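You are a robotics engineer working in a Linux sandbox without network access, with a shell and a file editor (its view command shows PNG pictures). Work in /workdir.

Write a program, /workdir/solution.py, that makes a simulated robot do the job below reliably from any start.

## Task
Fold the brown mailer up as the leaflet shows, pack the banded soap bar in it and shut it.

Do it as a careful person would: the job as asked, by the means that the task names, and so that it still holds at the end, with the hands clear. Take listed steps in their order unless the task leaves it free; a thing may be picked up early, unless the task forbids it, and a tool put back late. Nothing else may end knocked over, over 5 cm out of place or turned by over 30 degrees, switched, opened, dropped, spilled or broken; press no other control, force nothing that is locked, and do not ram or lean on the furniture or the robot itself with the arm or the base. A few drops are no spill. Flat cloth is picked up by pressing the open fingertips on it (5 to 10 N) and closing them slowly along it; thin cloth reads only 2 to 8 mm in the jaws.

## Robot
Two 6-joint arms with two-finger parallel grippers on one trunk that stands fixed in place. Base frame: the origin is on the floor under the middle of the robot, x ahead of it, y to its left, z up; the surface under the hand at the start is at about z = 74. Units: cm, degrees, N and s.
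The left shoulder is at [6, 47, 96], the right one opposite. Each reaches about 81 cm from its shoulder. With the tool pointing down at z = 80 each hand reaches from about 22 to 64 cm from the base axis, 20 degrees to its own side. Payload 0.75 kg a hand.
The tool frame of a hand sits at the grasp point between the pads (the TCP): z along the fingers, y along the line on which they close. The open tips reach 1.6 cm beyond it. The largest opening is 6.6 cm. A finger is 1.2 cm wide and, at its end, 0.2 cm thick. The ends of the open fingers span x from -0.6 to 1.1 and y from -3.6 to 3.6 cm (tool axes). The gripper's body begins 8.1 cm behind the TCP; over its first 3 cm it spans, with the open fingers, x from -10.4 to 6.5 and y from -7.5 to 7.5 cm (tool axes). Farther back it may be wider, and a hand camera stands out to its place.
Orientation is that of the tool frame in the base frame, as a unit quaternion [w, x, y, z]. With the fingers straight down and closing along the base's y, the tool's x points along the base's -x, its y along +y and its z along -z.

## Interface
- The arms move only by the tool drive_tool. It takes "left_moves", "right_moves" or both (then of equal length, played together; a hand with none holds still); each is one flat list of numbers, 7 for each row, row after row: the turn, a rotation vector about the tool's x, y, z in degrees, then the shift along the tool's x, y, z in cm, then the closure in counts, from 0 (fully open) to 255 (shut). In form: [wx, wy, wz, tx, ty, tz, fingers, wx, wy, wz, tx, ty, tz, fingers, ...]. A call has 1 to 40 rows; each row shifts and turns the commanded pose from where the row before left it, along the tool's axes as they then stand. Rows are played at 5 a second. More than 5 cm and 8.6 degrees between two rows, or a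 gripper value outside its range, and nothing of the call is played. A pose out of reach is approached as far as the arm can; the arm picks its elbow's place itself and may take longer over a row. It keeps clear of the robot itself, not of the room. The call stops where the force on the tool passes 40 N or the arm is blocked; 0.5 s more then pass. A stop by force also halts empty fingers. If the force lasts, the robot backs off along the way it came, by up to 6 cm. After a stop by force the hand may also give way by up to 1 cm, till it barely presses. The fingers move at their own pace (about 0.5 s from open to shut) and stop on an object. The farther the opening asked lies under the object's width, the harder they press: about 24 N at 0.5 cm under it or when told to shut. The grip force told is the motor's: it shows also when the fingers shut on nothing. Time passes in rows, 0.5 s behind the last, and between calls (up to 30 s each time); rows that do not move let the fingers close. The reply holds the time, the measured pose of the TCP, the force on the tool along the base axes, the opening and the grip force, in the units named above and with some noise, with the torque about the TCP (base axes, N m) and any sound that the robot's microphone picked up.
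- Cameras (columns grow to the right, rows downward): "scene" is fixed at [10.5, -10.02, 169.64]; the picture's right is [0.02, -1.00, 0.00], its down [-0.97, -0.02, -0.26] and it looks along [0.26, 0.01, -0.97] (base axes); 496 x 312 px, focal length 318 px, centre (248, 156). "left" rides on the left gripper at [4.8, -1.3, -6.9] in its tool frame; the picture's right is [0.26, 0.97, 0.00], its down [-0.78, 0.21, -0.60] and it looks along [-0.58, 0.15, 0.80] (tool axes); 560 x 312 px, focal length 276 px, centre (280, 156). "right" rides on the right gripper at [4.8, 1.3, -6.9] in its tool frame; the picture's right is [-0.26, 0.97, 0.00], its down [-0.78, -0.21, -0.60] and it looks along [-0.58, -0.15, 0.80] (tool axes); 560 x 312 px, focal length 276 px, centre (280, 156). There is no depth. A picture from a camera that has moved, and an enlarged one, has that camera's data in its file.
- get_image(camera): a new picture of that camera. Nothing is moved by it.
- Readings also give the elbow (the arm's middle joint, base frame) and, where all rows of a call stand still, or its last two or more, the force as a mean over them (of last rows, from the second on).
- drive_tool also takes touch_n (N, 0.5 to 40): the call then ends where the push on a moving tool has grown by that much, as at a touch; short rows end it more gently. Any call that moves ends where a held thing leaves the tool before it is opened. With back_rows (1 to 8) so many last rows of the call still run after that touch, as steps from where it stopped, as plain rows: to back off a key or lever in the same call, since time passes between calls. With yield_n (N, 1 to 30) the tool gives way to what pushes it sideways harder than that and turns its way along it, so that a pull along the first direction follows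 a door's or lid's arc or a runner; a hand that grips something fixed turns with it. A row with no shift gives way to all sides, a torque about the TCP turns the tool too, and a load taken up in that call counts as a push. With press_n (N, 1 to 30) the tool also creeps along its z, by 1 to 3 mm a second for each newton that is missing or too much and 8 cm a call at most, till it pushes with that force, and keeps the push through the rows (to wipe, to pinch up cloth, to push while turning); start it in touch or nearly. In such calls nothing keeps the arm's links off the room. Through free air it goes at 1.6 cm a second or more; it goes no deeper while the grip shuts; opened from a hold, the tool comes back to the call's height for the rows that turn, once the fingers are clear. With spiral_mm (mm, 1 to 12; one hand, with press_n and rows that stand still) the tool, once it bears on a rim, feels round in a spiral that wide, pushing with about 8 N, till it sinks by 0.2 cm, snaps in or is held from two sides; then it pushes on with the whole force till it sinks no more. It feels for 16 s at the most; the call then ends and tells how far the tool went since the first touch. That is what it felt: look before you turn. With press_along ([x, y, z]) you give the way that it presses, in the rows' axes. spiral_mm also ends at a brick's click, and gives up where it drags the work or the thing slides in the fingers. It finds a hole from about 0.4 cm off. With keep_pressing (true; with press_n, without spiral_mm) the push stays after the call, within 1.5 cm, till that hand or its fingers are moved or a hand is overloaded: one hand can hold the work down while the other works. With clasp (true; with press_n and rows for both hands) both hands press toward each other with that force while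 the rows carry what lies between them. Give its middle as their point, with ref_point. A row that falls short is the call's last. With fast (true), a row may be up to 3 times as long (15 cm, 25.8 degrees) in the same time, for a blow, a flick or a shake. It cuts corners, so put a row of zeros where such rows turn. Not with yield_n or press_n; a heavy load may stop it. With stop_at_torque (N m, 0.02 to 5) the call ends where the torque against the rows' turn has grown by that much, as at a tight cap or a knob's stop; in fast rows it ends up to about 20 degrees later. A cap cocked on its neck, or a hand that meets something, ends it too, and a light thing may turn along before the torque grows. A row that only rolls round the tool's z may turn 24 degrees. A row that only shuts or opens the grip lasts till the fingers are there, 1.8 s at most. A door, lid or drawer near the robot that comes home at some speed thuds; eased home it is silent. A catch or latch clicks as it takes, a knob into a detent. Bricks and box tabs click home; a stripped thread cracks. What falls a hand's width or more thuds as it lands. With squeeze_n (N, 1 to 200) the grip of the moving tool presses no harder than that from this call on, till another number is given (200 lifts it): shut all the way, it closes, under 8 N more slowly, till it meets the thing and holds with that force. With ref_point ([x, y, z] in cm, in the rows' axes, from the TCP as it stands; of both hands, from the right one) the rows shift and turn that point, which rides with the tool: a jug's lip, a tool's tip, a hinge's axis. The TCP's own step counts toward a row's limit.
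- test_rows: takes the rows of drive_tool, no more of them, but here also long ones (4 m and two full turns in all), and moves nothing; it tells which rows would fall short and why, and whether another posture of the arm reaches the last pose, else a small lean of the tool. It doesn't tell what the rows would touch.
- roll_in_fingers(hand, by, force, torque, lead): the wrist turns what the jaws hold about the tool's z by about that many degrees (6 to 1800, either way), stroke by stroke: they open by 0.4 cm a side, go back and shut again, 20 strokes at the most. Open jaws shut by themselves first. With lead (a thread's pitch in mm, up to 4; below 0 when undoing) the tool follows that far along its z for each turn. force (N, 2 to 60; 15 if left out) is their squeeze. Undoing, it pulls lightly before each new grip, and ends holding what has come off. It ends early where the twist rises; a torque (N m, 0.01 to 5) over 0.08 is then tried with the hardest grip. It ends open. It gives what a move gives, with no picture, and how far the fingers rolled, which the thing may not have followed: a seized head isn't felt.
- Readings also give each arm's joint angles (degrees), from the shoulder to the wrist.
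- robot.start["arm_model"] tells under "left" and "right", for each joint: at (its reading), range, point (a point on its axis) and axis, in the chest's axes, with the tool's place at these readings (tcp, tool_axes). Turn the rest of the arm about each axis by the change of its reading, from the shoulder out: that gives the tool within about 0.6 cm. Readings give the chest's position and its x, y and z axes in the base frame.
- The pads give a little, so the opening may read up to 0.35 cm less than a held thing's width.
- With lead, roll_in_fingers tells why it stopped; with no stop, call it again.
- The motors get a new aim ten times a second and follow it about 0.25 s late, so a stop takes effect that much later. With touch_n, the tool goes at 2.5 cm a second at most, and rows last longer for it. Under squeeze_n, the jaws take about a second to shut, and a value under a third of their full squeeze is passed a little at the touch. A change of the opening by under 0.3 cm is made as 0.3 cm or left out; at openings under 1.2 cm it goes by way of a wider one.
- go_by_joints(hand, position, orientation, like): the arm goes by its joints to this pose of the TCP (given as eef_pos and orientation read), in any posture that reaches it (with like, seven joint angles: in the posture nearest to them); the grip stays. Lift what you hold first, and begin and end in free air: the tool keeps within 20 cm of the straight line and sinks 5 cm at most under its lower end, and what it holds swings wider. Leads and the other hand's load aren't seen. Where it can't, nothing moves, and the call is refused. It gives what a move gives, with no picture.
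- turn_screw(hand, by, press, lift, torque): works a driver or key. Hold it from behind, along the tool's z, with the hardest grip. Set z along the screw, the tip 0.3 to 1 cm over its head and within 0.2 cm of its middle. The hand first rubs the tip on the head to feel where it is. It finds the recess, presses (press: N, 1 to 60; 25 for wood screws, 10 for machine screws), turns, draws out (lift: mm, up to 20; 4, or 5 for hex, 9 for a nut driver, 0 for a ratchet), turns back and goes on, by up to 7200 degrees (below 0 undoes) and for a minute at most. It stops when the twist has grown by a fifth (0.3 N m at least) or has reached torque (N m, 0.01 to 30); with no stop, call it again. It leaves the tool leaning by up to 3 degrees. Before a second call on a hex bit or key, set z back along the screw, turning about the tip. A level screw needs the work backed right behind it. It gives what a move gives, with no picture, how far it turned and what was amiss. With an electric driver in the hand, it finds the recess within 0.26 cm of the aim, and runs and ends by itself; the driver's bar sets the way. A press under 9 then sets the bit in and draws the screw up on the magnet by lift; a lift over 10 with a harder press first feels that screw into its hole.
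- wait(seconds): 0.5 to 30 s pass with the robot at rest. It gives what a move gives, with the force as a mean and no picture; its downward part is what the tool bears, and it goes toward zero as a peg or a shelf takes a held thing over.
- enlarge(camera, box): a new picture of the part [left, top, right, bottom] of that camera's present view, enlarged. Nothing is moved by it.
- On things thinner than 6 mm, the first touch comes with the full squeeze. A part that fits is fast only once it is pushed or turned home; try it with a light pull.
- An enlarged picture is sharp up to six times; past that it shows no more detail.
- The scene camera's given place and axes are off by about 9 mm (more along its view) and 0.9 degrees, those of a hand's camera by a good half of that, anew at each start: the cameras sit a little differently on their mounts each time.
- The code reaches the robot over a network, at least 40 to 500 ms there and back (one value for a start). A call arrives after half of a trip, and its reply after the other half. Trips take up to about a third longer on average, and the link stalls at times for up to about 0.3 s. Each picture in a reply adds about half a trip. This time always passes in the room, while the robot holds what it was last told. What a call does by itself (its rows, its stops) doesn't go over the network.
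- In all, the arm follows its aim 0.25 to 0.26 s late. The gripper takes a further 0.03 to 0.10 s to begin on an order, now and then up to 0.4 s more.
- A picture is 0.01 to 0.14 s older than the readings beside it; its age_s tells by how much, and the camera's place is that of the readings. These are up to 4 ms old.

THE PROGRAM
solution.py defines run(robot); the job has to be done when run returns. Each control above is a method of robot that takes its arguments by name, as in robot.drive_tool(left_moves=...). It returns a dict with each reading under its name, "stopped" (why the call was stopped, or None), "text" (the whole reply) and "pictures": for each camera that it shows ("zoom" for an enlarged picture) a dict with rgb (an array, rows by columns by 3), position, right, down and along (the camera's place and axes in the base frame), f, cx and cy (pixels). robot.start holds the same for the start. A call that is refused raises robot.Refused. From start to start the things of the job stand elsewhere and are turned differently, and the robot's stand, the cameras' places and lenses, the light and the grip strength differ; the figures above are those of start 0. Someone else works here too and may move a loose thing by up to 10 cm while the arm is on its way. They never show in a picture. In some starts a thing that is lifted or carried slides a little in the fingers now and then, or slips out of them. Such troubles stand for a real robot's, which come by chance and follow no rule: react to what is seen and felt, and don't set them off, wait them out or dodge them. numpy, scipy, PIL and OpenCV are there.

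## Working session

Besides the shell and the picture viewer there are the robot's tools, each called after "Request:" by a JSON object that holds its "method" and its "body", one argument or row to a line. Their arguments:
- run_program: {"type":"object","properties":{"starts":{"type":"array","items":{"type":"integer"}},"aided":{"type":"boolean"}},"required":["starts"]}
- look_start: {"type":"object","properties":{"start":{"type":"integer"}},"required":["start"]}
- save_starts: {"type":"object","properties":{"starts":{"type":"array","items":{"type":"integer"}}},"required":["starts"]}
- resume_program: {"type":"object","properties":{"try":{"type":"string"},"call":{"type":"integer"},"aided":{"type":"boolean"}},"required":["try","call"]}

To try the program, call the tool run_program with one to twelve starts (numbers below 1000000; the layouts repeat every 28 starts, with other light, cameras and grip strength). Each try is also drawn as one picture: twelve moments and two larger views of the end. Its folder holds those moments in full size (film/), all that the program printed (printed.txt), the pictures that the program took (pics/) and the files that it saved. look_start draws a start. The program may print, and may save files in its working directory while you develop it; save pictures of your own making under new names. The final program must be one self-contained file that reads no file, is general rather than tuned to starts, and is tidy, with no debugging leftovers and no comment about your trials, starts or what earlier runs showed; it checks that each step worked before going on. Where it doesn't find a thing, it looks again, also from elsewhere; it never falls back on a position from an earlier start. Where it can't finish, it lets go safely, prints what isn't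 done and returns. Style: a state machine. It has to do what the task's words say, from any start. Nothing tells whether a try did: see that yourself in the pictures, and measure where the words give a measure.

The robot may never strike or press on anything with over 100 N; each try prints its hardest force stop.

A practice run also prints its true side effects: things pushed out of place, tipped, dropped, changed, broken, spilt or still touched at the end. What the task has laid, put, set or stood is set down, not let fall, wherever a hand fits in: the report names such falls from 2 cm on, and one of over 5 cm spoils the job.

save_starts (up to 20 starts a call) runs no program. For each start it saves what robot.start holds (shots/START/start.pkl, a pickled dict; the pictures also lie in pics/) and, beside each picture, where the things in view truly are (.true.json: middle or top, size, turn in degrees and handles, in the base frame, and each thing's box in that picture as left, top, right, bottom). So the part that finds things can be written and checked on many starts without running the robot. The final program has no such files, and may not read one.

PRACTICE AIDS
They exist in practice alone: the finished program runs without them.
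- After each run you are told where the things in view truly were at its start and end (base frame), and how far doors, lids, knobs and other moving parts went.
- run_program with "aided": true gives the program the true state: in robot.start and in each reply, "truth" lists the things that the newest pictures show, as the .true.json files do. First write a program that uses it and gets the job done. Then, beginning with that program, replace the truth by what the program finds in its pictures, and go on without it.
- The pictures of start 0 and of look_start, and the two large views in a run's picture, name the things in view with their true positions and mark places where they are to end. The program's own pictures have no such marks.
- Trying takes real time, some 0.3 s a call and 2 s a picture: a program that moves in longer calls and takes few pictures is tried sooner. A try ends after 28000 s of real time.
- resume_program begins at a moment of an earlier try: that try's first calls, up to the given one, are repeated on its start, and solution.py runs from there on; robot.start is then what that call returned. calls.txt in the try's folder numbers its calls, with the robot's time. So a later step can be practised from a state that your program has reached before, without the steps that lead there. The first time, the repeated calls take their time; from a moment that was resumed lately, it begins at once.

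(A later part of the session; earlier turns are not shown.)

Request:
{"method": "resume_program", "body": {
  "try": "090_start1",
  "call": 433,
  "aided": true
}}

```text
start 1: the program ran to its end; ended at 952 s after 58 calls; force stops 0; side effects: order box front is still touched; order box left side is still touched; order box left inner is still touched; picture: runs/096_start1/film.png
truly, at the start (base frame, cm): brown mailer middle [34.5, -7.9, 74.1], turned -114.0 degrees; banded soap bar middle [37.9, -27.6, 75.5], turned -24.0 degrees; brown mailer inside top [34.9, -8.1, 74.3], turned -114.0 degrees; guest soap middle [38.8, -37.0, 76.7], turned -88.0 degrees; guest soap middle [44.8, -37.0, 76.7], turned -93.0 degrees; brown mailer front wall middle [27.3, -4.8, 74.1], turned to 0.0 degrees (shut 90.0, open 0.0); brown mailer left front ear middle [31.7, 5.0, 74.1], turned to -0.0 degrees (shut 90.0, open 0.0); guest soap middle [32.8, -37.0, 76.7], turned -92.0 degrees; brown mailer left outer wall middle [39.1, 2.7, 74.1], turned to -0.0 degrees (shut 90.0, open 0.0); brown mailer left wall top middle [40.4, 5.5, 74.1], turned to -0.0 degrees (shut 90.0, open 0.0); guest soap middle [26.8, -37.0, 76.7], turned -87.0 degrees; washcloth middle [34.1, -57.7, 76.0], its own corners [[35.4, -57.5, 74.5], [42.8, -65.9, 74.5], [22.0, -57.0, 74.5], [34.5, -43.8, 74.6]], 40% lying open; brown mailer left inner wall middle [41.6, 8.3, 74.1], turned to -0.0 degrees (shut 90.0, open 0.0); brown mailer right front ear middle [23.1, -14.7, 74.1], turned to -0.0 degrees (shut 90.0, open 0.0); brown mailer back wall middle [41.7, -11.1, 74.1], turned to -0.0 degrees (shut 90.0, open 0.0); brown mailer left back ear middle [45.9, -1.2, 74.1],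 turned to 0.0 degrees (shut 90.0, open 0.0)
truly, at the end (base frame, cm): brown mailer middle [35.0, 1.2, 74.1], turned -77.0 degrees; banded soap bar middle [38.1, -27.6, 75.5], turned -24.0 degrees; brown mailer inside top [35.4, 1.3, 74.3], turned -77.0 degrees; brown mailer left inner wall middle [33.2, 9.2, 77.3], turned to 118.4 degrees (shut 90.0, open 0.0); brown mailer left outer wall middle [33.0, 9.8, 76.9], turned to 90.4 degrees (shut 90.0, open 0.0); brown mailer left front ear middle [30.2, 8.8, 76.8], turned to 89.9 degrees (shut 90.0, open 0.0); brown mailer left wall top middle [33.1, 9.5, 79.8], turned to 61.2 degrees (shut 90.0, open 0.0); brown mailer front wall middle [29.9, 0.0, 76.9], turned to 87.8 degrees (shut 90.0, open 0.0); brown mailer left back ear middle [36.0, 10.1, 76.8], turned to 89.9 degrees (shut 90.0, open 0.0); brown mailer right front ear middle [34.0, -7.8, 76.8], turned to 88.6 degrees (shut 90.0, open 0.0); brown mailer left lid wing middle [37.3, 11.6, 84.7], turned to 9.6 degrees (shut 90.0, open 0.0); brown mailer right outer wall middle [37.6, -10.1, 74.2], turned to 0.8 degrees (shut 90.0, open 0.0); brown mailer right back ear middle [40.1, -7.1, 76.8], turned to 70.5 degrees (shut 90.0, open 0.0); brown mailer back wall middle [40.1, 2.4, 76.9], turned to 88.2 degrees (shut 90.0, open 0.0); brown mailer right wall top middle [38.3, -13.1, 74.2], turned to 1.1 degrees (shut 90.0, open 0.0); brown mailer lid middle [39.8, 2.3, 84.6], turned to 6.5 degrees (shut 90.0, open 0.0)
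truly, parts that move: brown mailer front wall turns from 90 (shut) to 0 (open) degrees: 0 at the start, 0 to 89.5 on the way, 87.8 at the end; brown mailer left front ear turns from 90 (shut) to 0 (open) degrees: -0 at the start, -0 to 130.2 on the way, 89.9 at the end; brown mailer left outer wall turns from 90 (shut) to 0 (open) degrees: -0 at the start, -0 to 91 on the way, 90.4 at the end; brown mailer left wall top turns from 90 (shut) to 0 (open) degrees: -0 at the start, -0 to 61.6 on the way, 61.2 at the end; brown mailer left inner wall turns from 90 (shut) to 0 (open) degrees: -0 at the start, -0 to 124.1 on the way, 118.4 at the end; brown mailer right front ear turns from 90 (shut) to 0 (open) degrees: -0 at the start, -0 to 88.6 on the way, 88.6 at the end; brown mailer back wall turns from 90 (shut) to 0 (open) degrees: -0 at the start, -0 to 88.2 on the way, 88.2 at the end; brown mailer left back ear turns from 90 (shut) to 0 (open) degrees: 0 at the start, 0 to 90 on the way, 89.9 at the end
```

```bash
cd /workdir; cut -c1-150 runs/096_start1/out.txt | head -26
```

```text
2.0 gap 2.01 grip 1.1 miss [-0.39  0.17 -0.76] F [-2.  0. -3.] [90.5, 55.3, 121.2] 87.9 87.4 0 0
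full gap 0.81 grip 27.0 miss [-0.52 -0.02 -0.9 ] F [  3. -11.   0.] [90.5, 58.3, 121.1] 87.9 87.4 0 1
full gap 0.81 grip 26.6 miss [-0.25 -0.02 -0.81] F [-0. -3. -0.] [90.5, 56.8, 122.2] 88.0 87.5 0 0
S8 t0 gap 0.87 grip 9.7 miss [-0.25 -0.01 -0.81] F [-1.  0.  1.] [90.5, 57.8, 120.7] 88.0 87.5 0 0
  down1.0 gap 0.87 grip 7.9 miss [-0.23 -0.01 -0.51] F [-0.  0.  5.] [90.4, 60.7, 118.9] 88.0 87.5 0 0
  down0.0 gap 0.87 grip 8.1 miss [-0.22 -0.   -0.49] F [0. 0. 4.] [90.4, 61.2, 118.4] 88.0 87.5 0 0
full gap 0.81 grip 27.1 miss [-0.24 -0.01 -0.82] F [ 1. -2. -0.] [90.5, 56.9, 122.2] 88.0 87.5 0 0
S12 t0 gap 0.84 grip 12.5 miss [-0.28 -0.   -0.82] F [ 0. -1. -0.] [90.5, 58.1, 120.8] 88.0 87.5 0 0
  down1.0 gap 0.84 grip 11.8 miss [-0.22 -0.01 -0.4 ] F [-1. -0. 12.] [90.4, 60.7, 118.9] 88.0 87.6 0 0
  down0.0 gap 0.84 grip 11.9 miss [-0.15  0.02 -0.3 ] F [ 2. -1. 11.] [90.4, 61.2, 118.4] 88.0 87.6 0 0
full gap 0.81 grip 26.9 miss [-0.22 -0.02 -0.78] F [ 3. -9.  0.] [90.5, 57.0, 122.1] 88.1 87.6 0 0
S16 t0 gap 0.84 grip 16.5 miss [-0.21 -0.02 -0.78] F [-0.  0.  0.] [90.5, 58.4, 121.0] 88.1 87.6 0 0
  down1.0 gap 0.84 grip 16.7 miss [-0.16 -0.03  0.08] F [-2.  2. 19.] [90.4, 60.6, 118.9] 88.1 87.6 0 0
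  down0.0 gap 0.84 grip 15.0 miss [-0.09 -0.01 -0.01] F [-2.  6. 18.] [90.4, 61.6, 118.1] 88.1 87.6 0 0
full gap 0.9 grip 26.7 miss [-0.16 -0.01 -0.69] F [-2.  0.  1.] [90.5, 57.2, 122.1] 88.2 87.7 0 0
S12 t6 gap 0.93 grip 11.9 miss [-0.15 -0.01 -0.69] F [-1.  1.  0.] [90.5, 58.8, 120.5] 88.2 87.7 0 0
  down1.0 gap 0.93 grip 11.4 miss [-0.12  0.03 -0.33] F [-4.  7. 12.] [90.4, 60.7, 118.9] 88.2 87.7 0 0
  down0.0 gap 0.93 grip 12.0 miss [-0.06  0.04 -0.53] F [-1.  0. 11.] [90.4, 61.4, 118.2] 88.2 87.7 0 0
full gap 0.93 grip 26.9 miss [-0.26 -0.13 -0.75] F [ 3. -7.  0.] [90.5, 51.0, 124.1] 88.2 87.7 0 0
S12 t-6 gap 0.99 grip 12.6 miss [-0.26 -0.15 -0.75] F [ 3. -7.  0.] [90.5, 51.1, 123.5] 88.2 87.7 0 0
  down1.0 gap 0.93 grip 10.9 miss [-0.18 -0.09 -0.58] F [-4.  5.  9.] [90.4, 60.3, 119.2] 88.2 87.8 0 0
  down0.0 gap 0.96 grip 11.5 miss [-0.15 -0.07 -0.23] F [-3.  4.  8.] [90.4, 61.2, 118.4] 88.2 87.8 0 0
```

```bash
cd /workdir && wc -l dev/*.py && ls runs | tail -20 && cat mk.py
```

```text
    16 dev/an1.py
    26 dev/an2.py
    42 dev/an3.py
    29 dev/an4.py
    22 dev/an5.py
   107 dev/box.py
    51 dev/coll.py
   386 dev/core.py
    82 dev/dbg.py
    10 dev/e1.py
    28 dev/e10.py
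    16 dev/e11.py
    19 dev/e2.py
    12 dev/e3.py
    32 dev/e4.py
    28 dev/e5.py
    21 dev/e6.py
    28 dev/e7.py
    29 dev/e8.py
    20 dev/e9.py
    44 dev/earscan.py
     7 dev/exp.py
    33 dev/kin.py
   112 dev/lib0.py
    14 dev/lk.py
    24 dev/scan.py
   336 dev/see.py
   827 dev/task.py
   594 dev/task_v1.py
    71 dev/vis0.py
  3066 total
083_start7
083_start9
084_start3
085_start1
085_start10
085_start3
085_start4
085_start7
085_start9
086_start1
087_start1
088_start1
089_start4
090_start1
091_start4
092_start1
093_start1
094_start1
095_start1
096_start1
#!/usr/bin/env python3
"""mk.py final | mk.py [RUN:STATE [LAST]]  -> solution.py   (Q=1: no pictures at notes)"""
import sys,os,glob,py_compile,re
os.chdir('/workdir'); state=None; first=0; last=18
src=''.join(open(f'dev/{f}.py').read() for f in('core','box','see','task'))
if sys.argv[1:]==['final']:
    src=open('dev/head.txt').read()+''.join(l for l in src.splitlines(True) if '#DEV' not in l)
else:
    if len(sys.argv)>1 and ':' in sys.argv[1]:
        state={}
        for item in sys.argv[1].split(','):
            r,st=item.split(':'); d=glob.glob(f'runs/{r}')[0]; clock,blob=open(f'{d}/state_{st}.txt').read().split(); state[float(clock)]=(int(re.match(r'\d+',st)[0]),blob)
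            c=min((abs(float(l.split()[1])-float(clock)),int(l.split()[0])) for l in open(f'{d}/calls.txt') if l.split()[3]=='wait')
            print('resume',d,'call',c)
    if len(sys.argv)>2: last=sys.argv[2]
    src+=open('dev/dbg.py').read()+f'FIRST,LAST={first},{last}\nSTATE={state!r}\nQUIET={bool(os.environ.get("Q"))}\nMAXTRIES={os.environ.get("T","TRIES")}\n'
open('solution.py','w').write(src); py_compile.compile('solution.py')
```

```bash
cd /workdir && cat dev/task.py | head -520
```

```text
# ---------------------------------------------------------------- handling the mailer

OTHER = {"left": "right", "right": "left"}


class Work:
    """Hands, eyes and mailer, and the moves that all steps share."""

    def __init__(self, robot):
        self.robot, self.hands = robot, Hands(robot)
        self.eyes, self.box = Eyes(robot, self.hands), None
        self.views, self.loose, self.taken = [], False, None

    def on(self, panel, folds, spot, R, grip=None, **more):
        """Aim at a spot of the blank, with these creases folded so far."""
        return Aim(self.box.point(*spot, panel, folds), R, grip, **more)

    def held(self, name, tilt, bearing, roll):
        """Axes of a hand whose fingers lean by `tilt` toward the lid (bearing 0) or the mailer's far side (90)."""
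        return rz(self.box.yaw) @ slanted(name, tilt, bearing, roll)

    def poke(self, panel, folds, spot, R, force=0.0, gap=0.0, finger=0, face=1):
        """Aim that puts a fingertip on the outside (face 1) or inside (-1) of a panel."""
        inward = face * self.box.frame(panel, folds)[0][:, 2]
        corner = np.clip(4 * R.T @ inward, -1, 1) * (0.6, 0.2, 0)
        return self.on(panel, folds, (*spot, CARD * (face < 0)), R, closure(gap), at=finger_tip(finger, gap) + corner, push=force * inward)

    def park(self, stance=WATCH):
        self.hands.travel({name: self.eyes.stance(name, stance, vec(35, 7 * s, TABLE), 35.5) for name, s in SIDE.items()})

    def look(self, *parts):
        """Take the hands away and find the mailer again, these parts newly folded."""
        for stance, reach, swing in ((LOW if self.box.folds["lid"] > 80 else WATCH, 12, 24), ((15, 40, 40), 16, 60), ((5, 90, 90), 16, 180)):
            self.park(stance)
            self.views = self.eyes.views(self.box)
            box, fit = track(self.box, self.views, parts, reach, swing)
            self.seen(box, fit, parts)  #DEV
            if fit > 0.65:
                self.box, self.loose = box, True
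                return
        raise Lost("the mailer is not seen standing on the table")

    def confirm(self):
        """Before the first touch after a look: is the mailer still where it was seen?"""
        if self.loose:
            box, fit = track(self.box, self.eyes.views(self.box), reach=11, swing=12)
            self.say("   confirm", box.place - self.box.place, round(fit, 2))  #DEV
            if fit > 0.5 and (np.abs(box.place - self.box.place) > (1.0, 1.0, 4.0)).any():
                raise Trouble("the mailer has been moved")
            self.loose = False

    def approach(self, aims, back=6.0, near=1.0, side=0.0):
        """Bring hands from afar to just short of their aims, along the fingers."""
        self.hands.travel({name: aim.but(side - back * aim.R[:, 2] + 2 * UP) for name, aim in aims.items()})
        self.hands.move({name: aim.but(-near * aim.R[:, 2]) for name, aim in aims.items()}, step=1.5)
        self.hands.settle(*aims)
        self.confirm()

    def withdraw(self, *names, back=6.0, up=2.0):
        ways = {}
        for name in names:
            aim = self.hands[name].aim.but(push=(0, 0, 0))
            ways[name] = [aim.but(-0.6 * aim.R[:, 2]), aim.but(-back * aim.R[:, 2] + up * UP)]
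        self.hands.move(ways, step=1.5)

    def let_go(self, name, gap=3.0, back=5.0):
        aim = self.hands[name].aim.but(push=(0, 0, 0))
        self.hands.move({name: [aim, aim.but(grip=closure(gap))]}, free=False, dwell=2)
        self.withdraw(name, back=back)

    def hold(self, name, aim, force=20.0, side=0.0):
        """Hold the mailer down with shut fingertips."""
        self.approach({name: aim}, side=side)
        self.hands.move({name: [aim, aim.but(push=(0, 0, -force))]}, step=0.5, free=False)

    def hold_floor(self, name, x, y, R):
        """With the lid up, the hand comes from the front, so that it nudges the lid back and does not land on its edge."""
        self.hold(name, Aim(self.box.point(x, y, CARD), R, SHUT), side=self.box.way(-3.2 * (self.box.folds["back"] > 80), 0, 0))

    def together(self, name, way, step=1.0):
        """Move a hand that works on the mailer, while the hand that holds it down pushes back."""
        holder = self.hands[OTHER[name]].aim
        braced = [holder.but(push=holder.push * UP - 0.85 * aim.push * (1, 1, 0)) for aim in way]
        self.hands.move({name: way, OTHER[name]: braced}, step=step, free=False)

    def shut_on_card(self, name, aim):
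        self.hands.move({name: aim}, step=0.8, free=False, dwell=3)
        if not 0.05 < self.hands[name].gap < 0.6:
            raise Trouble(f"the {name} hand did not get hold of the card")

    def pinch_front(self, name, y, slant=0.0, camera=1):
        """Take the standing front wall by its faces at `y`, the hand slanting out to its own side."""
        box, upright = self.box, {"front": 89}
        axes = box.frame("front", upright)[0]
        R = tool_axes(axes @ vec(cos(slant), -SIDE[name] * sin(slant), 0), axes @ vec(0, camera * SIDE[name], 0))
        pinch = self.on("front", upright, (-7.6, y, CARD / 2), R, SHUT)
        self.approach({name: pinch.but(box.way(-3.5 * cos(box.folds["front"]), 0, 0), grip=closure(4.5))}, near=0.0)
        self.shut_on_card(name, pinch)
        return pinch

    def tip_up(self, name, pinch, pivots, angle):
        """Tip the mailer about two of its corners; gives the way back."""
        first, second = (self.box.point(*corner, 0) for corner in pivots)
        way = []
        for share in np.linspace(0, 1, 4):
            swing = turn(unit(second - first) * angle * share)
            way.append(pinch.but(point=first + swing @ (pinch.point - first) + 0.4 * share * UP, R=swing @ pinch.R))
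        self.hands.move({name: way}, step=0.6, free=False, dwell=2)
        return way[::-1]

    def drag(self, place):
        """Press a fingertip of each hand on the flat blank and draw it to a place."""
        box, hands = self.box, self.hands
        halfway = vec(*place[:2], box.yaw + 0.3 * (place[2] - box.yaw))
        spots, axes = {}, {}
        for name, s in SIDE.items():
            spots[name] = min(((x, 10.5 * s, CARD) for x in (-3.5, 0, 3.5, 7.5)), key=lambda spot: abs(box.point(*spot)[0] - 35))
            leans = [slanted(name, tilt, 80, 0) for tilt in (12, 22, 32, 42)]
            beyond = box.point(*spots[name]) + (1.5, -1.5 * s, 2)
            axes[name] = next((R for R in leans if hands[name].reaches(Aim(beyond, R))), leans[-1])

        def aims(where, force=0.0):
            return {name: Aim(Mailer(*where).point(*spots[name]), axes[name], SHUT, push=-force * UP) for name in HANDS}
        self.approach(aims(box.place))
        hands.move(aims(box.place), step=0.5, free=False)
        way = [aims(where, 9) for where in [*np.linspace(box.place, halfway, 4), *np.linspace(halfway, place, 4)[1:]]]
        hands.move({name: [both[name] for both in way] for name in HANDS}, step=0.6, free=False, dwell=2)
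        lead = dict.fromkeys(HANDS, np.zeros(3))
        for _ in range(4):
            short = {name: (aim.point - hands[name].where()) * (1, 1, 0) for name, aim in way[-1].items()}
            if max(map(np.linalg.norm, short.values())) < 0.3:
                break
            lead = {name: lead[name] + short[name] for name in HANDS}
            hands.move({name: aim.but(lead[name]) for name, aim in way[-1].items()}, step=0.6, free=False, dwell=2)
        hands.move(way[-1], free=False)
        self.box = Mailer(*place, box.folds)
        self.withdraw(*HANDS)

    def slide(self, name, place):
        """Slide the mailer over the table with the hand that holds it."""
        aim, box = self.hands[name].aim, self.box
        way = []
        for x, y, yaw in np.linspace(box.place, place, 5):
            R = rz(yaw - box.yaw)
            way.append(aim.but(point=vec(x, y, TABLE) + R @ (aim.point - box.centre), R=R @ aim.R, push=(0, 0, 0)))
        self.hands.move({name: way}, step=0.8, free=False)
        self.box = Mailer(*place, box.folds)

    def site(self, place):
        """A working place, shifted sideways with the free part of the work top."""
        return place + vec(0, np.interp(self.eyes.edge - EDGE, (-7, 0, 5), (-5.6, 0, 2)), 0)

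    def bring_to(self, place):
        """Move the mailer to where both hands can work on it, unless it is there."""
        for slack in (1.0, 1.0, 1.5, 2.0):
            if (np.abs(self.box.place - place) < slack * vec(1.0, 1.6, 4.0)).all():
                return
            if self.box.folds["front"] < 45:
                self.drag(place)
            else:
                name = "left" if self.box.centre[1] > -5 else "right"
                self.pinch_front(name, 3.0 * SIDE[name], 26, -1)
                self.slide(name, place)
                self.let_go(name, back=8)
            self.look("front", "back")
        raise Trouble("the mailer does not stay where it is put")

    def set_back(self):
        """Put the soap bar down where it was taken, if it is still in the hand."""
        taken, self.taken = self.taken, None
        if taken and self.hands["right"].gap > 2:
            height = max(self.hands["right"].where(TIP)[2] - taken.point[2], 0)
            self.hands.travel({"right": taken.but(height * UP)})
            self.hands.move({"right": taken}, step=1.0, free=False)

    def back_off(self):
        """After a step that went wrong: open both hands and draw them out along their fingers."""
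        self.set_back()
        for name in HANDS:
            try:
                self.hands[name].rest()
                self.hands.move({name: self.hands[name].aim.but(grip=OPEN)}, free=False, dwell=3, squeeze_n=200)
                if self.hands[name].where(TIP)[2] < TABLE + 21:
                    self.withdraw(name, back=7, up=3)
            except Trouble as trouble:
                print(f"while backing off: {trouble}")
        self.park()
        self.hands.agree(*HANDS)


# ---------------------------------------------------------------- the steps

# Where the mailer lies (x, y, heading) while the walls go up, for the right side wall, and for packing
FOLDING, TURNED, PACKING = vec(35.4, 1.0, 10.0), vec(35.5, 2.5, -12.0), vec(32.3, -2.0, 0.0)
# How the hand is held while it turns an ear: (ear's angle, lean, bearing, roll)
EAR_HANDS = {
    "left back ear": ((-20, 42, 105, -120), (20, 42, 92, -135), (90, 46, 90, -180), (138, 50, 88, -192)),
    "right back ear": ((-20, 46, 80, 60), (90, 46, 75, 60), (140, 48, 70, 62)),
    "left front ear": ((-20, 14, 100, -180), (138, 18, 100, -180)),
    "right front ear": ((-20, 14, 50, -80), (90, 15, 75, -90), (140, 20, 95, -90)),
}
# Where and how the other hand holds the floor down meanwhile: (x, y, lean, bearing, roll)
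EAR_HOLDS = {"left": (-0.8, 3.6, 15, 75, -180), "right": (-1.0, -2.5, 20, 52, -90)}
# Folds from which on an ear counts as folded in, and a wing as turned far enough to be crimped
EAR_IN, WING_TURNED = 45, 38


def spring_back(peak):
    """The angle that a crease keeps after it was folded so far."""
    return 0.62 * peak - 5.5 * np.sign(peak)


class Job(Work):
    """The leaflet's steps. Card springs back, so each crease is folded well past where it is to stay."""

    def survey(self):
        """Find the flat blank, and learn from it where the hands and cameras truly are."""
        eyes, hands = self.eyes, self.hands
        aside = {name: Aim((32, 2 + 30 * s, 94), DOWN, OPEN) for name, s in SIDE.items()}

        def blank(view, guess=Mailer(35, -4, 0), swing=180):
            return follow(search(guess, [view], 21, swing, 1.5), [view])[0]
        hands.travel(aside)
        view = eyes.scene_view(vec(38, -5, TABLE), 32)
        box = before = blank(view)
        if not locate_camera(view, box):
            self.park()
            box = blank(eyes.hand_view("left"))
            hands.travel(aside)
            before = blank(eyes.scene_view(box.point(5, 0, 0), 23), box, 12)
        sightings = {}
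        for name in HANDS:
            sightings[name] = eyes.sightings(name, box)
            hands.travel({name: aside[name]})
            view = eyes.scene_view(box.point(5, 0, 0), 23)
            again = blank(view, before, 36)
            self.say("   survey", box.place, before.place, again.place, len(sightings[name]))  #DEV
            if len(sightings[name]) < 7:
                raise Trouble("the flat blank was not seen well enough")
            if np.linalg.norm(again.centre - before.centre) > 1.0:
                raise Trouble("the blank has been moved")
        box, miss = eyes.calibrate(box, sightings)
        self.say("   calibrated", box.place, round(miss, 2), *(hands[name].offsets for name in HANDS))  #DEV
        if miss > 0.3:
            raise Trouble("the views of the blank do not agree")
        if locate_camera(view, box):
            eyes.scene.pose = view.pose
        self.box = box
        self.anchor()  #DEV
        self.park()
        eyes.edge = table_edge(eyes.views(box))
        self.say("   edge", eyes.edge)  #DEV

    # -- front and back walls

    def pad(self, along, camera):
        """Axes of an open hand whose outer pad faces the front wall's edge, and which finger that is."""
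        out = self.box.way(-1, 0, 0)
        edge = cross(out, UP) * camera
        R = turn(4 * cross(UP, out)) @ tool_axes(-UP * cos(along) - edge * sin(along), edge)
        return R, int(np.sign(R[:, 1] @ out))

    def pry_front(self, top):
        """Seat a pad on the table against the front wall's edge, and lift the edge by friction."""
        box, hands = self.box, self.hands
        R, finger = self.pad(0, -1)

        def aim(angle, off=0.0, force=0.0, up=0.0):
            axes = box.frame("front", {"front": angle})[0]
            return self.on("front", {"front": angle}, (-10.6 - off, -2.3, 0), R, closure(5.0), at=finger_tip(finger, 5.0),
                           push=force * axes[:, 0] + up * axes[:, 2])
        if np.linalg.norm(hands["right"].where() - aim(0).point) > 6:
            self.approach({"right": aim(0, 0.5)})
        else:
            hands.move({"right": aim(0, 0.5).but(0.8 * UP)}, step=1.0)
            hands.settle("right")
        seat = [aim(0, 0.5), aim(0, 0.5, 0, -7), aim(0, 0, 0, -7), aim(0, 0, 4, -7), aim(0, 0, 8, -7), aim(0, 0, 8, -16), aim(0, 0, 12, -16)]
        self.together("right", seat, step=0.4)
        self.together("right", [aim(0, 0, 12)] + [aim(a, 0, np.interp(a, (25, 42), (12, 7)), 4.5) for a in np.linspace(2, top, 6)], step=0.6)
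        self.note("pried", "right")  #DEV
        self.together("right", [aim(top, 0, 4), aim(top), aim(top, 1.5)])

    def sweep_front(self, begin):
        """Push the lifted front wall over, with a pad behind its edge, and let it spring back."""
        box, hands = self.box, self.hands
        (R, finger), overlap = self.pad(15, -1), 1.1

        def aim(angle, off=0.0, load=0.0):
            gap, axes = np.interp(angle, (30, 100), (5.0, 2.5)), box.frame("front", {"front": angle})[0]
            result = self.on("front", {"front": angle}, (-10.6 + (angle > 90) * overlap, -4.5, 0), R, closure(gap), at=finger_tip(finger, gap))
            result.point += box.way(-off, 0, 0) - (angle <= 90) * overlap * UP
            result.point[2] = max(result.point[2], TABLE + 0.35)
            result.push = load * (5 * axes[:, 2] + np.interp(angle, (20, 50), (6.0, 1.5)) * axes[:, 0])
            return result
        clear = aim(begin, 1.5)
        if np.linalg.norm(hands["right"].where() - clear.point) > 8:
            hands.travel({"right": clear.but((overlap + 3) * UP)})
        hands.move({"right": [clear.but((overlap + 1) * UP), clear]}, step=1.5)
        self.together("right", [aim(begin), aim(begin + 1, 0, 1)] + [aim(a, 0, 1) for a in np.linspace(begin + 8, 143, 9)], step=1.5)
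        self.robot.wait(seconds=3)
        self.note("swept", "right")  #DEV
        self.together("right", [aim(a) for a in np.linspace(138, 76, 5)] + [aim(76, 1.5), aim(76, 1.5).but((overlap + 2) * UP)], step=2.5)
        box.folds["front"] = 76

    def hold_behind_front(self, x, y):
        self.hold_floor("left", x, y, self.box.axes(lean(-20, -28), (-0.5, -0.87, 0)))

    def lift_front(self):
        self.hold_behind_front(1.8, -2.2)
        for top in (20, 40, 46) if self.box.folds["front"] < 6 else (46,):
            self.pry_front(top)
        self.box.folds["front"] = 35
        self.withdraw(*HANDS)

    def fold_front(self):
        self.hold_behind_front(3.4, -1.0)
        self.sweep_front(min(self.box.folds["front"] - 2, 60))
        self.withdraw(*HANDS)

    def hold_right_flap(self):
        self.hold_floor("right", -2, -13.9, self.held("right", 35, 90, 0))

    def raise_back(self):
        """Tip the blank by its front wall, slip a finger under the lid and lift the back wall with it."""
        box, hands = self.box, self.hands

        def fork(angle, load=0.0):
            folds = {"back": min(angle, 140), "lid": min(angle / 3, 10) * load + max(angle - 140, 0)}
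            R = rz(np.interp(angle, (12, 27, 100), (19, 10, -20))) @ self.held("left", 54, 90, np.interp(angle, (12, 27), (28, 18)))
            edge = np.interp(angle, (50, 90), (1, 0))
            return self.on("tuck", folds, (22.8, 5 + 2.3 * edge, 0), R, OPEN, at=finger_tip(1) + vec(0.7 * (1 - edge), 0, -2.5 * edge),
                           push=load * 1.6 * box.frame("lid", folds)[0][:, 2])
        flat, begin = box.folds["back"] < 10, max(box.folds["back"] - 4, 8.2)
        under = fork(begin)
        hands.travel({"left": under.but(box.way(0, 4.5, 5))})
        hands.move({"left": under.but(box.way(0, 4.5, 0))})
        hands.settle("left")
        if flat:
            lower = self.tip_up("right", self.pinch_front("right", 5.5, 16), ((4.6, -20.4), (24.5, -7.0)), 10)
            hands.move({"left": under}, step=1.5)
            hands.move({"right": lower}, step=0.8, free=False)
            self.let_go("right")
            self.hold_floor("right", -1.0, 1.0, box.axes(lean(5, 12), (0, -1, 0)))
            self.together("left", [fork(a, 1) for a in np.linspace(10, 62, 6)], step=1.5)
            self.together("left", [fork(a) for a in np.linspace(55, 26, 4)], step=2.5)
            self.withdraw("right", back=7)
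            self.note("half", "left")  #DEV
        self.hold_right_flap()
        if not flat:
            hands.move({"left": under}, step=1.5)
        self.together("left", [fork(a, 1) for a in np.linspace(32 if flat else begin + 6, 80, 5)], step=1.5)
        self.together("left", [fork(a, 1) for a in np.linspace(90, 143, 6)], step=1.5)
        self.robot.wait(seconds=3)
        self.note("143", "left")  #DEV
        self.together("left", [fork(a) for a in np.linspace(135, 70, 6)], step=2.5)
        box.folds.update(back=77, lid=4)
        self.withdraw(*HANDS)

    def crease_back(self):
        """Lay the back wall over and press it down, so that it stays upright."""
        box, hands = self.box, self.hands
        self.hold_right_flap()

        def aim(angle, x, force=0.0, bend=2.0):
            R = self.held("left", np.interp(angle, (95, 136), (42, 16)), np.interp(angle, (95, 136), (99, 110)), 0)
            return self.poke("back" if x < 10.65 else "lid", {"back": angle, "lid": bend}, (x, 1.5), R, force)
        behind = aim(min(box.folds["back"] - 14, 62), 21.5)
        hands.travel({"left": [behind.but(box.way(0, 14, 5)), behind.but(4 * UP)]})
        hands.move({"left": behind})
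        over = [aim(a, 21.5, 1.5, 6) for a in np.linspace(80, 136, 6)]
        self.together("left", over + [aim(138, 17, 2, 6), aim(139, 13, 3, 4), aim(140, 9.5, 5)], step=1.5)
        press = aim(151, 9.5, 12)
        self.together("left", [press.but(push=press.push * (0.6, 0.6, 1.1))], step=0.5)
        self.robot.wait(seconds=10)
        self.note("pressed", "left")  #DEV
        way = [aim(140, 9.5), aim(136, 13), aim(132, 17), aim(128, 21.5)] + [aim(a, 21.5) for a in np.linspace(115, 75, 4)]
        self.together("left", way, step=2.5)
        hands.move({"left": way[-1].but(box.way(1, 0, 6))})
        box.folds.update({"back": 88, "left back ear": -20, "right back ear": -20})
        self.withdraw("right")

    # -- ears and side walls

    def fold_ear(self, name, panel):
        table = np.array(EAR_HANDS[panel], float)
        spot = (7.4 if "back" in panel else -7.4, 12.1 * SIDE[name])

        def aim(angle, force=0.0):
            R = self.held(name, *(np.interp(angle, table[:, 0], table[:, i]) for i in (1, 2, 3)))
            return self.poke(panel, {panel: angle}, spot, R, force)
        begin = min(self.box.folds[panel], 0)
        self.approach({name: aim(begin - 19)}, near=0.0)
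        self.together(name, [aim(a, 1.8) for a in np.linspace(begin, 142, 12)], step=0.8)
        self.robot.wait(seconds=3)
        self.note(panel, name)  #DEV
        self.together(name, [aim(a) for a in np.linspace(128, 60, 5)], step=1.5)
        self.box.folds[panel] = 82
        self.withdraw(name)

    def fold_ears(self, name):
        box, other = self.box, OTHER[name]
        x, y, *stance = EAR_HOLDS[other]
        self.hold_floor(other, x, y, self.held(other, *stance))
        back, front = f"{name} back ear", f"{name} front ear"
        if box.folds[back] < EAR_IN:
            self.fold_ear(name, back)
        if box.folds[front] < EAR_IN:
            self.hands.travel({name: Aim(box.point(-3, 20 * SIDE[name], 14), self.held(name, *EAR_HANDS[front][0][1:]))})
            self.fold_ear(name, front)
        self.withdraw(other)

    def right_back_wall(self, name):
        """Push the lid from behind till it is upright: short of that the ear stands too high, past it the wing is in the way."""
        box, hands, s = self.box, self.hands, SIDE[name]
        R = self.held(name, 45, 100, 0)

        def aim(angle, force=0.0):
            return self.poke("lid", {"back": angle, "lid": 2}, (19.5, 5 * s), R, force)
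        hands.travel({name: aim(60).but(box.way(0, 11 * s, 2))})
        hands.move({name: aim(60)})
        self.together(name, [aim(78, 1), aim(90, 1)], step=1.2)
        self.together(name, [aim(75)], step=1.2)
        hands.move({name: aim(72).but(box.way(0, 11 * s, 2))})
        self.note("left it", name)  #DEV
        box.folds["back"] = 87

    def hold_front(self, name):
        """Keep the front wall upright and the mailer down; gives the aim of the pinch."""
        pinch = self.pinch_front(name, 3.0 * SIDE[name], 26, -1)
        self.hands.move({name: pinch.but(push=(0, 0, -14))}, free=False)
        return pinch

    def raise_side(self, name):
        """Tip the mailer, slip a finger under the side flap and lift the outer wall."""
        box, hands, other, s = self.box, self.hands, OTHER[name], SIDE[name]

        def fork(angle, load=0.0):
            bend = min(angle / 4, 12) * load
            folds, R = side_folds(name, angle, bend, bend), self.held(name, np.interp(angle, (20, 90), (55, 42)), 95, 0)
            finger, edge = int(np.sign(R[:, 1] @ box.way(0, s, 0))), np.interp(angle, (25, 50), (1, 0))
            return self.on(f"{name} inner", folds, (-1, s * (18.4 + 2 * edge), 0), R, OPEN, at=finger_tip(finger) - 2.5 * edge * UP,
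                           push=load * 1.8 * box.frame(f"{name} inner", folds)[0][:, 2])
        pinch, under = self.pinch_front(other, -3.0 * s, 26, -1), fork(25)
        hands.travel({name: under.but(box.way(0, 3.5 * s, 6))})
        hands.move({name: under.but(box.way(0, 3.5 * s, 0))})
        hands.settle(name)
        pivot = 8.97 if box.folds[f"{other} outer"] > 45 else 20.4
        rise = 6.6 - box.point(0, 20.4 * s, 0, f"{name} inner")[2] + TABLE
        lower = self.tip_up(other, pinch, ((-4.6 * s, -pivot * s), (4.6 * s, -pivot * s)), np.degrees(max(rise, 0) / (20.4 + pivot)))
        hands.move({name: under}, step=1.5)
        self.note("under", name, other)  #DEV
        hands.move({other: lower + [pinch.but(push=(0, 0, -20))]}, step=0.8, free=False)
        self.together(name, [fork(a, 1) for a in np.linspace(25, 93, 7)], step=1.2)
        self.robot.wait(seconds=2)
        self.note("raised", name)  #DEV
        self.together(name, [fork(a) for a in np.linspace(85, 42, 4)], step=2.5)
        box.folds.update(side_folds(name, 50, 5, 3))
        self.withdraw(name, back=5, up=0)
        self.let_go(other, back=8)

    def roll_side(self, name):
        """Push the inner wall over the ears with one finger, till the open jaws stand astride the whole wall."""
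        box, hands, s = self.box, self.hands, SIDE[name]

        def axes(tilt):
            early = np.interp(tilt, (12, 18), (0, 1))
            R = box.axes(lean(8 - 7 * early, -s * tilt), (1, 0.2 * s * early, 0))
            return R, int(np.sign(R[:, 1] @ box.way(0, s, 0)))

        def inner(angle, curl, tilt, force, y=19.2):
            (R, finger), x = axes(tilt), np.interp(curl, (80, 135), (-3.0, -1.1))    # at first the camera has to pass in front of the lid
            return self.poke(f"{name} inner", side_folds(name, angle, curl / 2, curl / 2), (x, y * s), R, force, FULL_GAP, -finger)

        def outer(angle, x, y, tilt, gap):
            R, finger = axes(tilt)
            return self.poke(f"{name} outer", {f"{name} outer": angle}, (x, y * s), R, 2, gap, finger)
        raised, curled = min(box.folds[f"{name} outer"], 65), box.folds[f"{name} top"] + box.folds[f"{name} inner"]
        if curled < 75:
            y = np.interp(curled, (35, 60), (19.2, 17.6))
            way = [inner(raised, curled, 20, 1, y), inner((raised + 88) / 2, curled + 5, 20, 1.5, y), inner(88, curled + 15, 18, 2, y)]
            later = (96, 35, 14), (95, 55, 10), (92, 80, 6), (91, 100, 3), (90, 120, 0), (90, 140, 0)
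            way += [inner(angle, curl, tilt, 3) for angle, curl, tilt in later if curl > curled + 15]
        else:                                                                        # it was rolled before, and has sprung open
            way = [outer(angle, -3.0, 13.9, 22, FULL_GAP) for angle in np.linspace(raised, 91, 4)]
            way += [outer(91, -3.0, 13.9, 22, 4.4), outer(91, -2.0, 13.0, 0, 4.2), outer(90, -1.1, 11.4, 0, 3.0)]
        behind = way[0].but(box.way(0, 3.0 * s, 0) + 0.5 * UP, push=(0, 0, 0))
        hands.travel({name: behind.but(box.way(0, 2 * s, 6))})
        hands.move({name: behind})
        for w in way[:-1] * int(curled > 45):  #DEV
            self.together(name, [w], step=0.8); self.note("roll", name); way = way[-1:]  #DEV
        self.together(name, way, step=0.8)
        self.note("rolled", name)  #DEV

    def latch_side(self, name):
        """Squeeze the wall flat, lifting the tab over the floor, then draw the tab down till it clicks into its slot."""
        box, hands, arm = self.box, self.hands, self.hands[name]
        squeeze = Aim(box.point(-1.1, 8.5 * SIDE[name], 2.6), box.axes(lean(8, 0), (1, 0, 0)), SHUT)
        hands.clicks = 0
        for _ in range(4):
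            hands.move({name: squeeze.but(-0.4 * UP, grip=closure(2.0))}, step=0.4, free=False, squeeze_n=200)
            hands.move({name: squeeze}, free=False, dwell=5)
            self.note("squeezed", name)  #DEV
            if arm.gap < 0.55:
                raise Trouble(f"the {name} wall is not between the fingers")
            if arm.gap > 1.1:
                hands.move({name: squeeze.but(0.3 * UP, push=5 * UP)}, step=0.3, free=False, dwell=3)
                hands.move({name: squeeze}, step=0.3, free=False)
                self.note("lifted", name)  #DEV
            hands.move({name: squeeze}, free=False, dwell=3, squeeze_n=11)
            for depth in (0.8, 1.4):
                if arm.gap < 1.3 and not hands.clicks:
                    hands.move({name: squeeze.but(-depth * UP, push=-12 * depth * UP)}, step=0.3, free=False, dwell=2)
            hands.move({name: Aim(arm.where(TIP), squeeze.R, SHUT)}, free=False, squeeze_n=200)
            self.note("latched", name)  #DEV
            if hands.clicks:
                box.folds.update(locked_folds(name))
                return
        raise Trouble(f"the {name} tab did not click")
```

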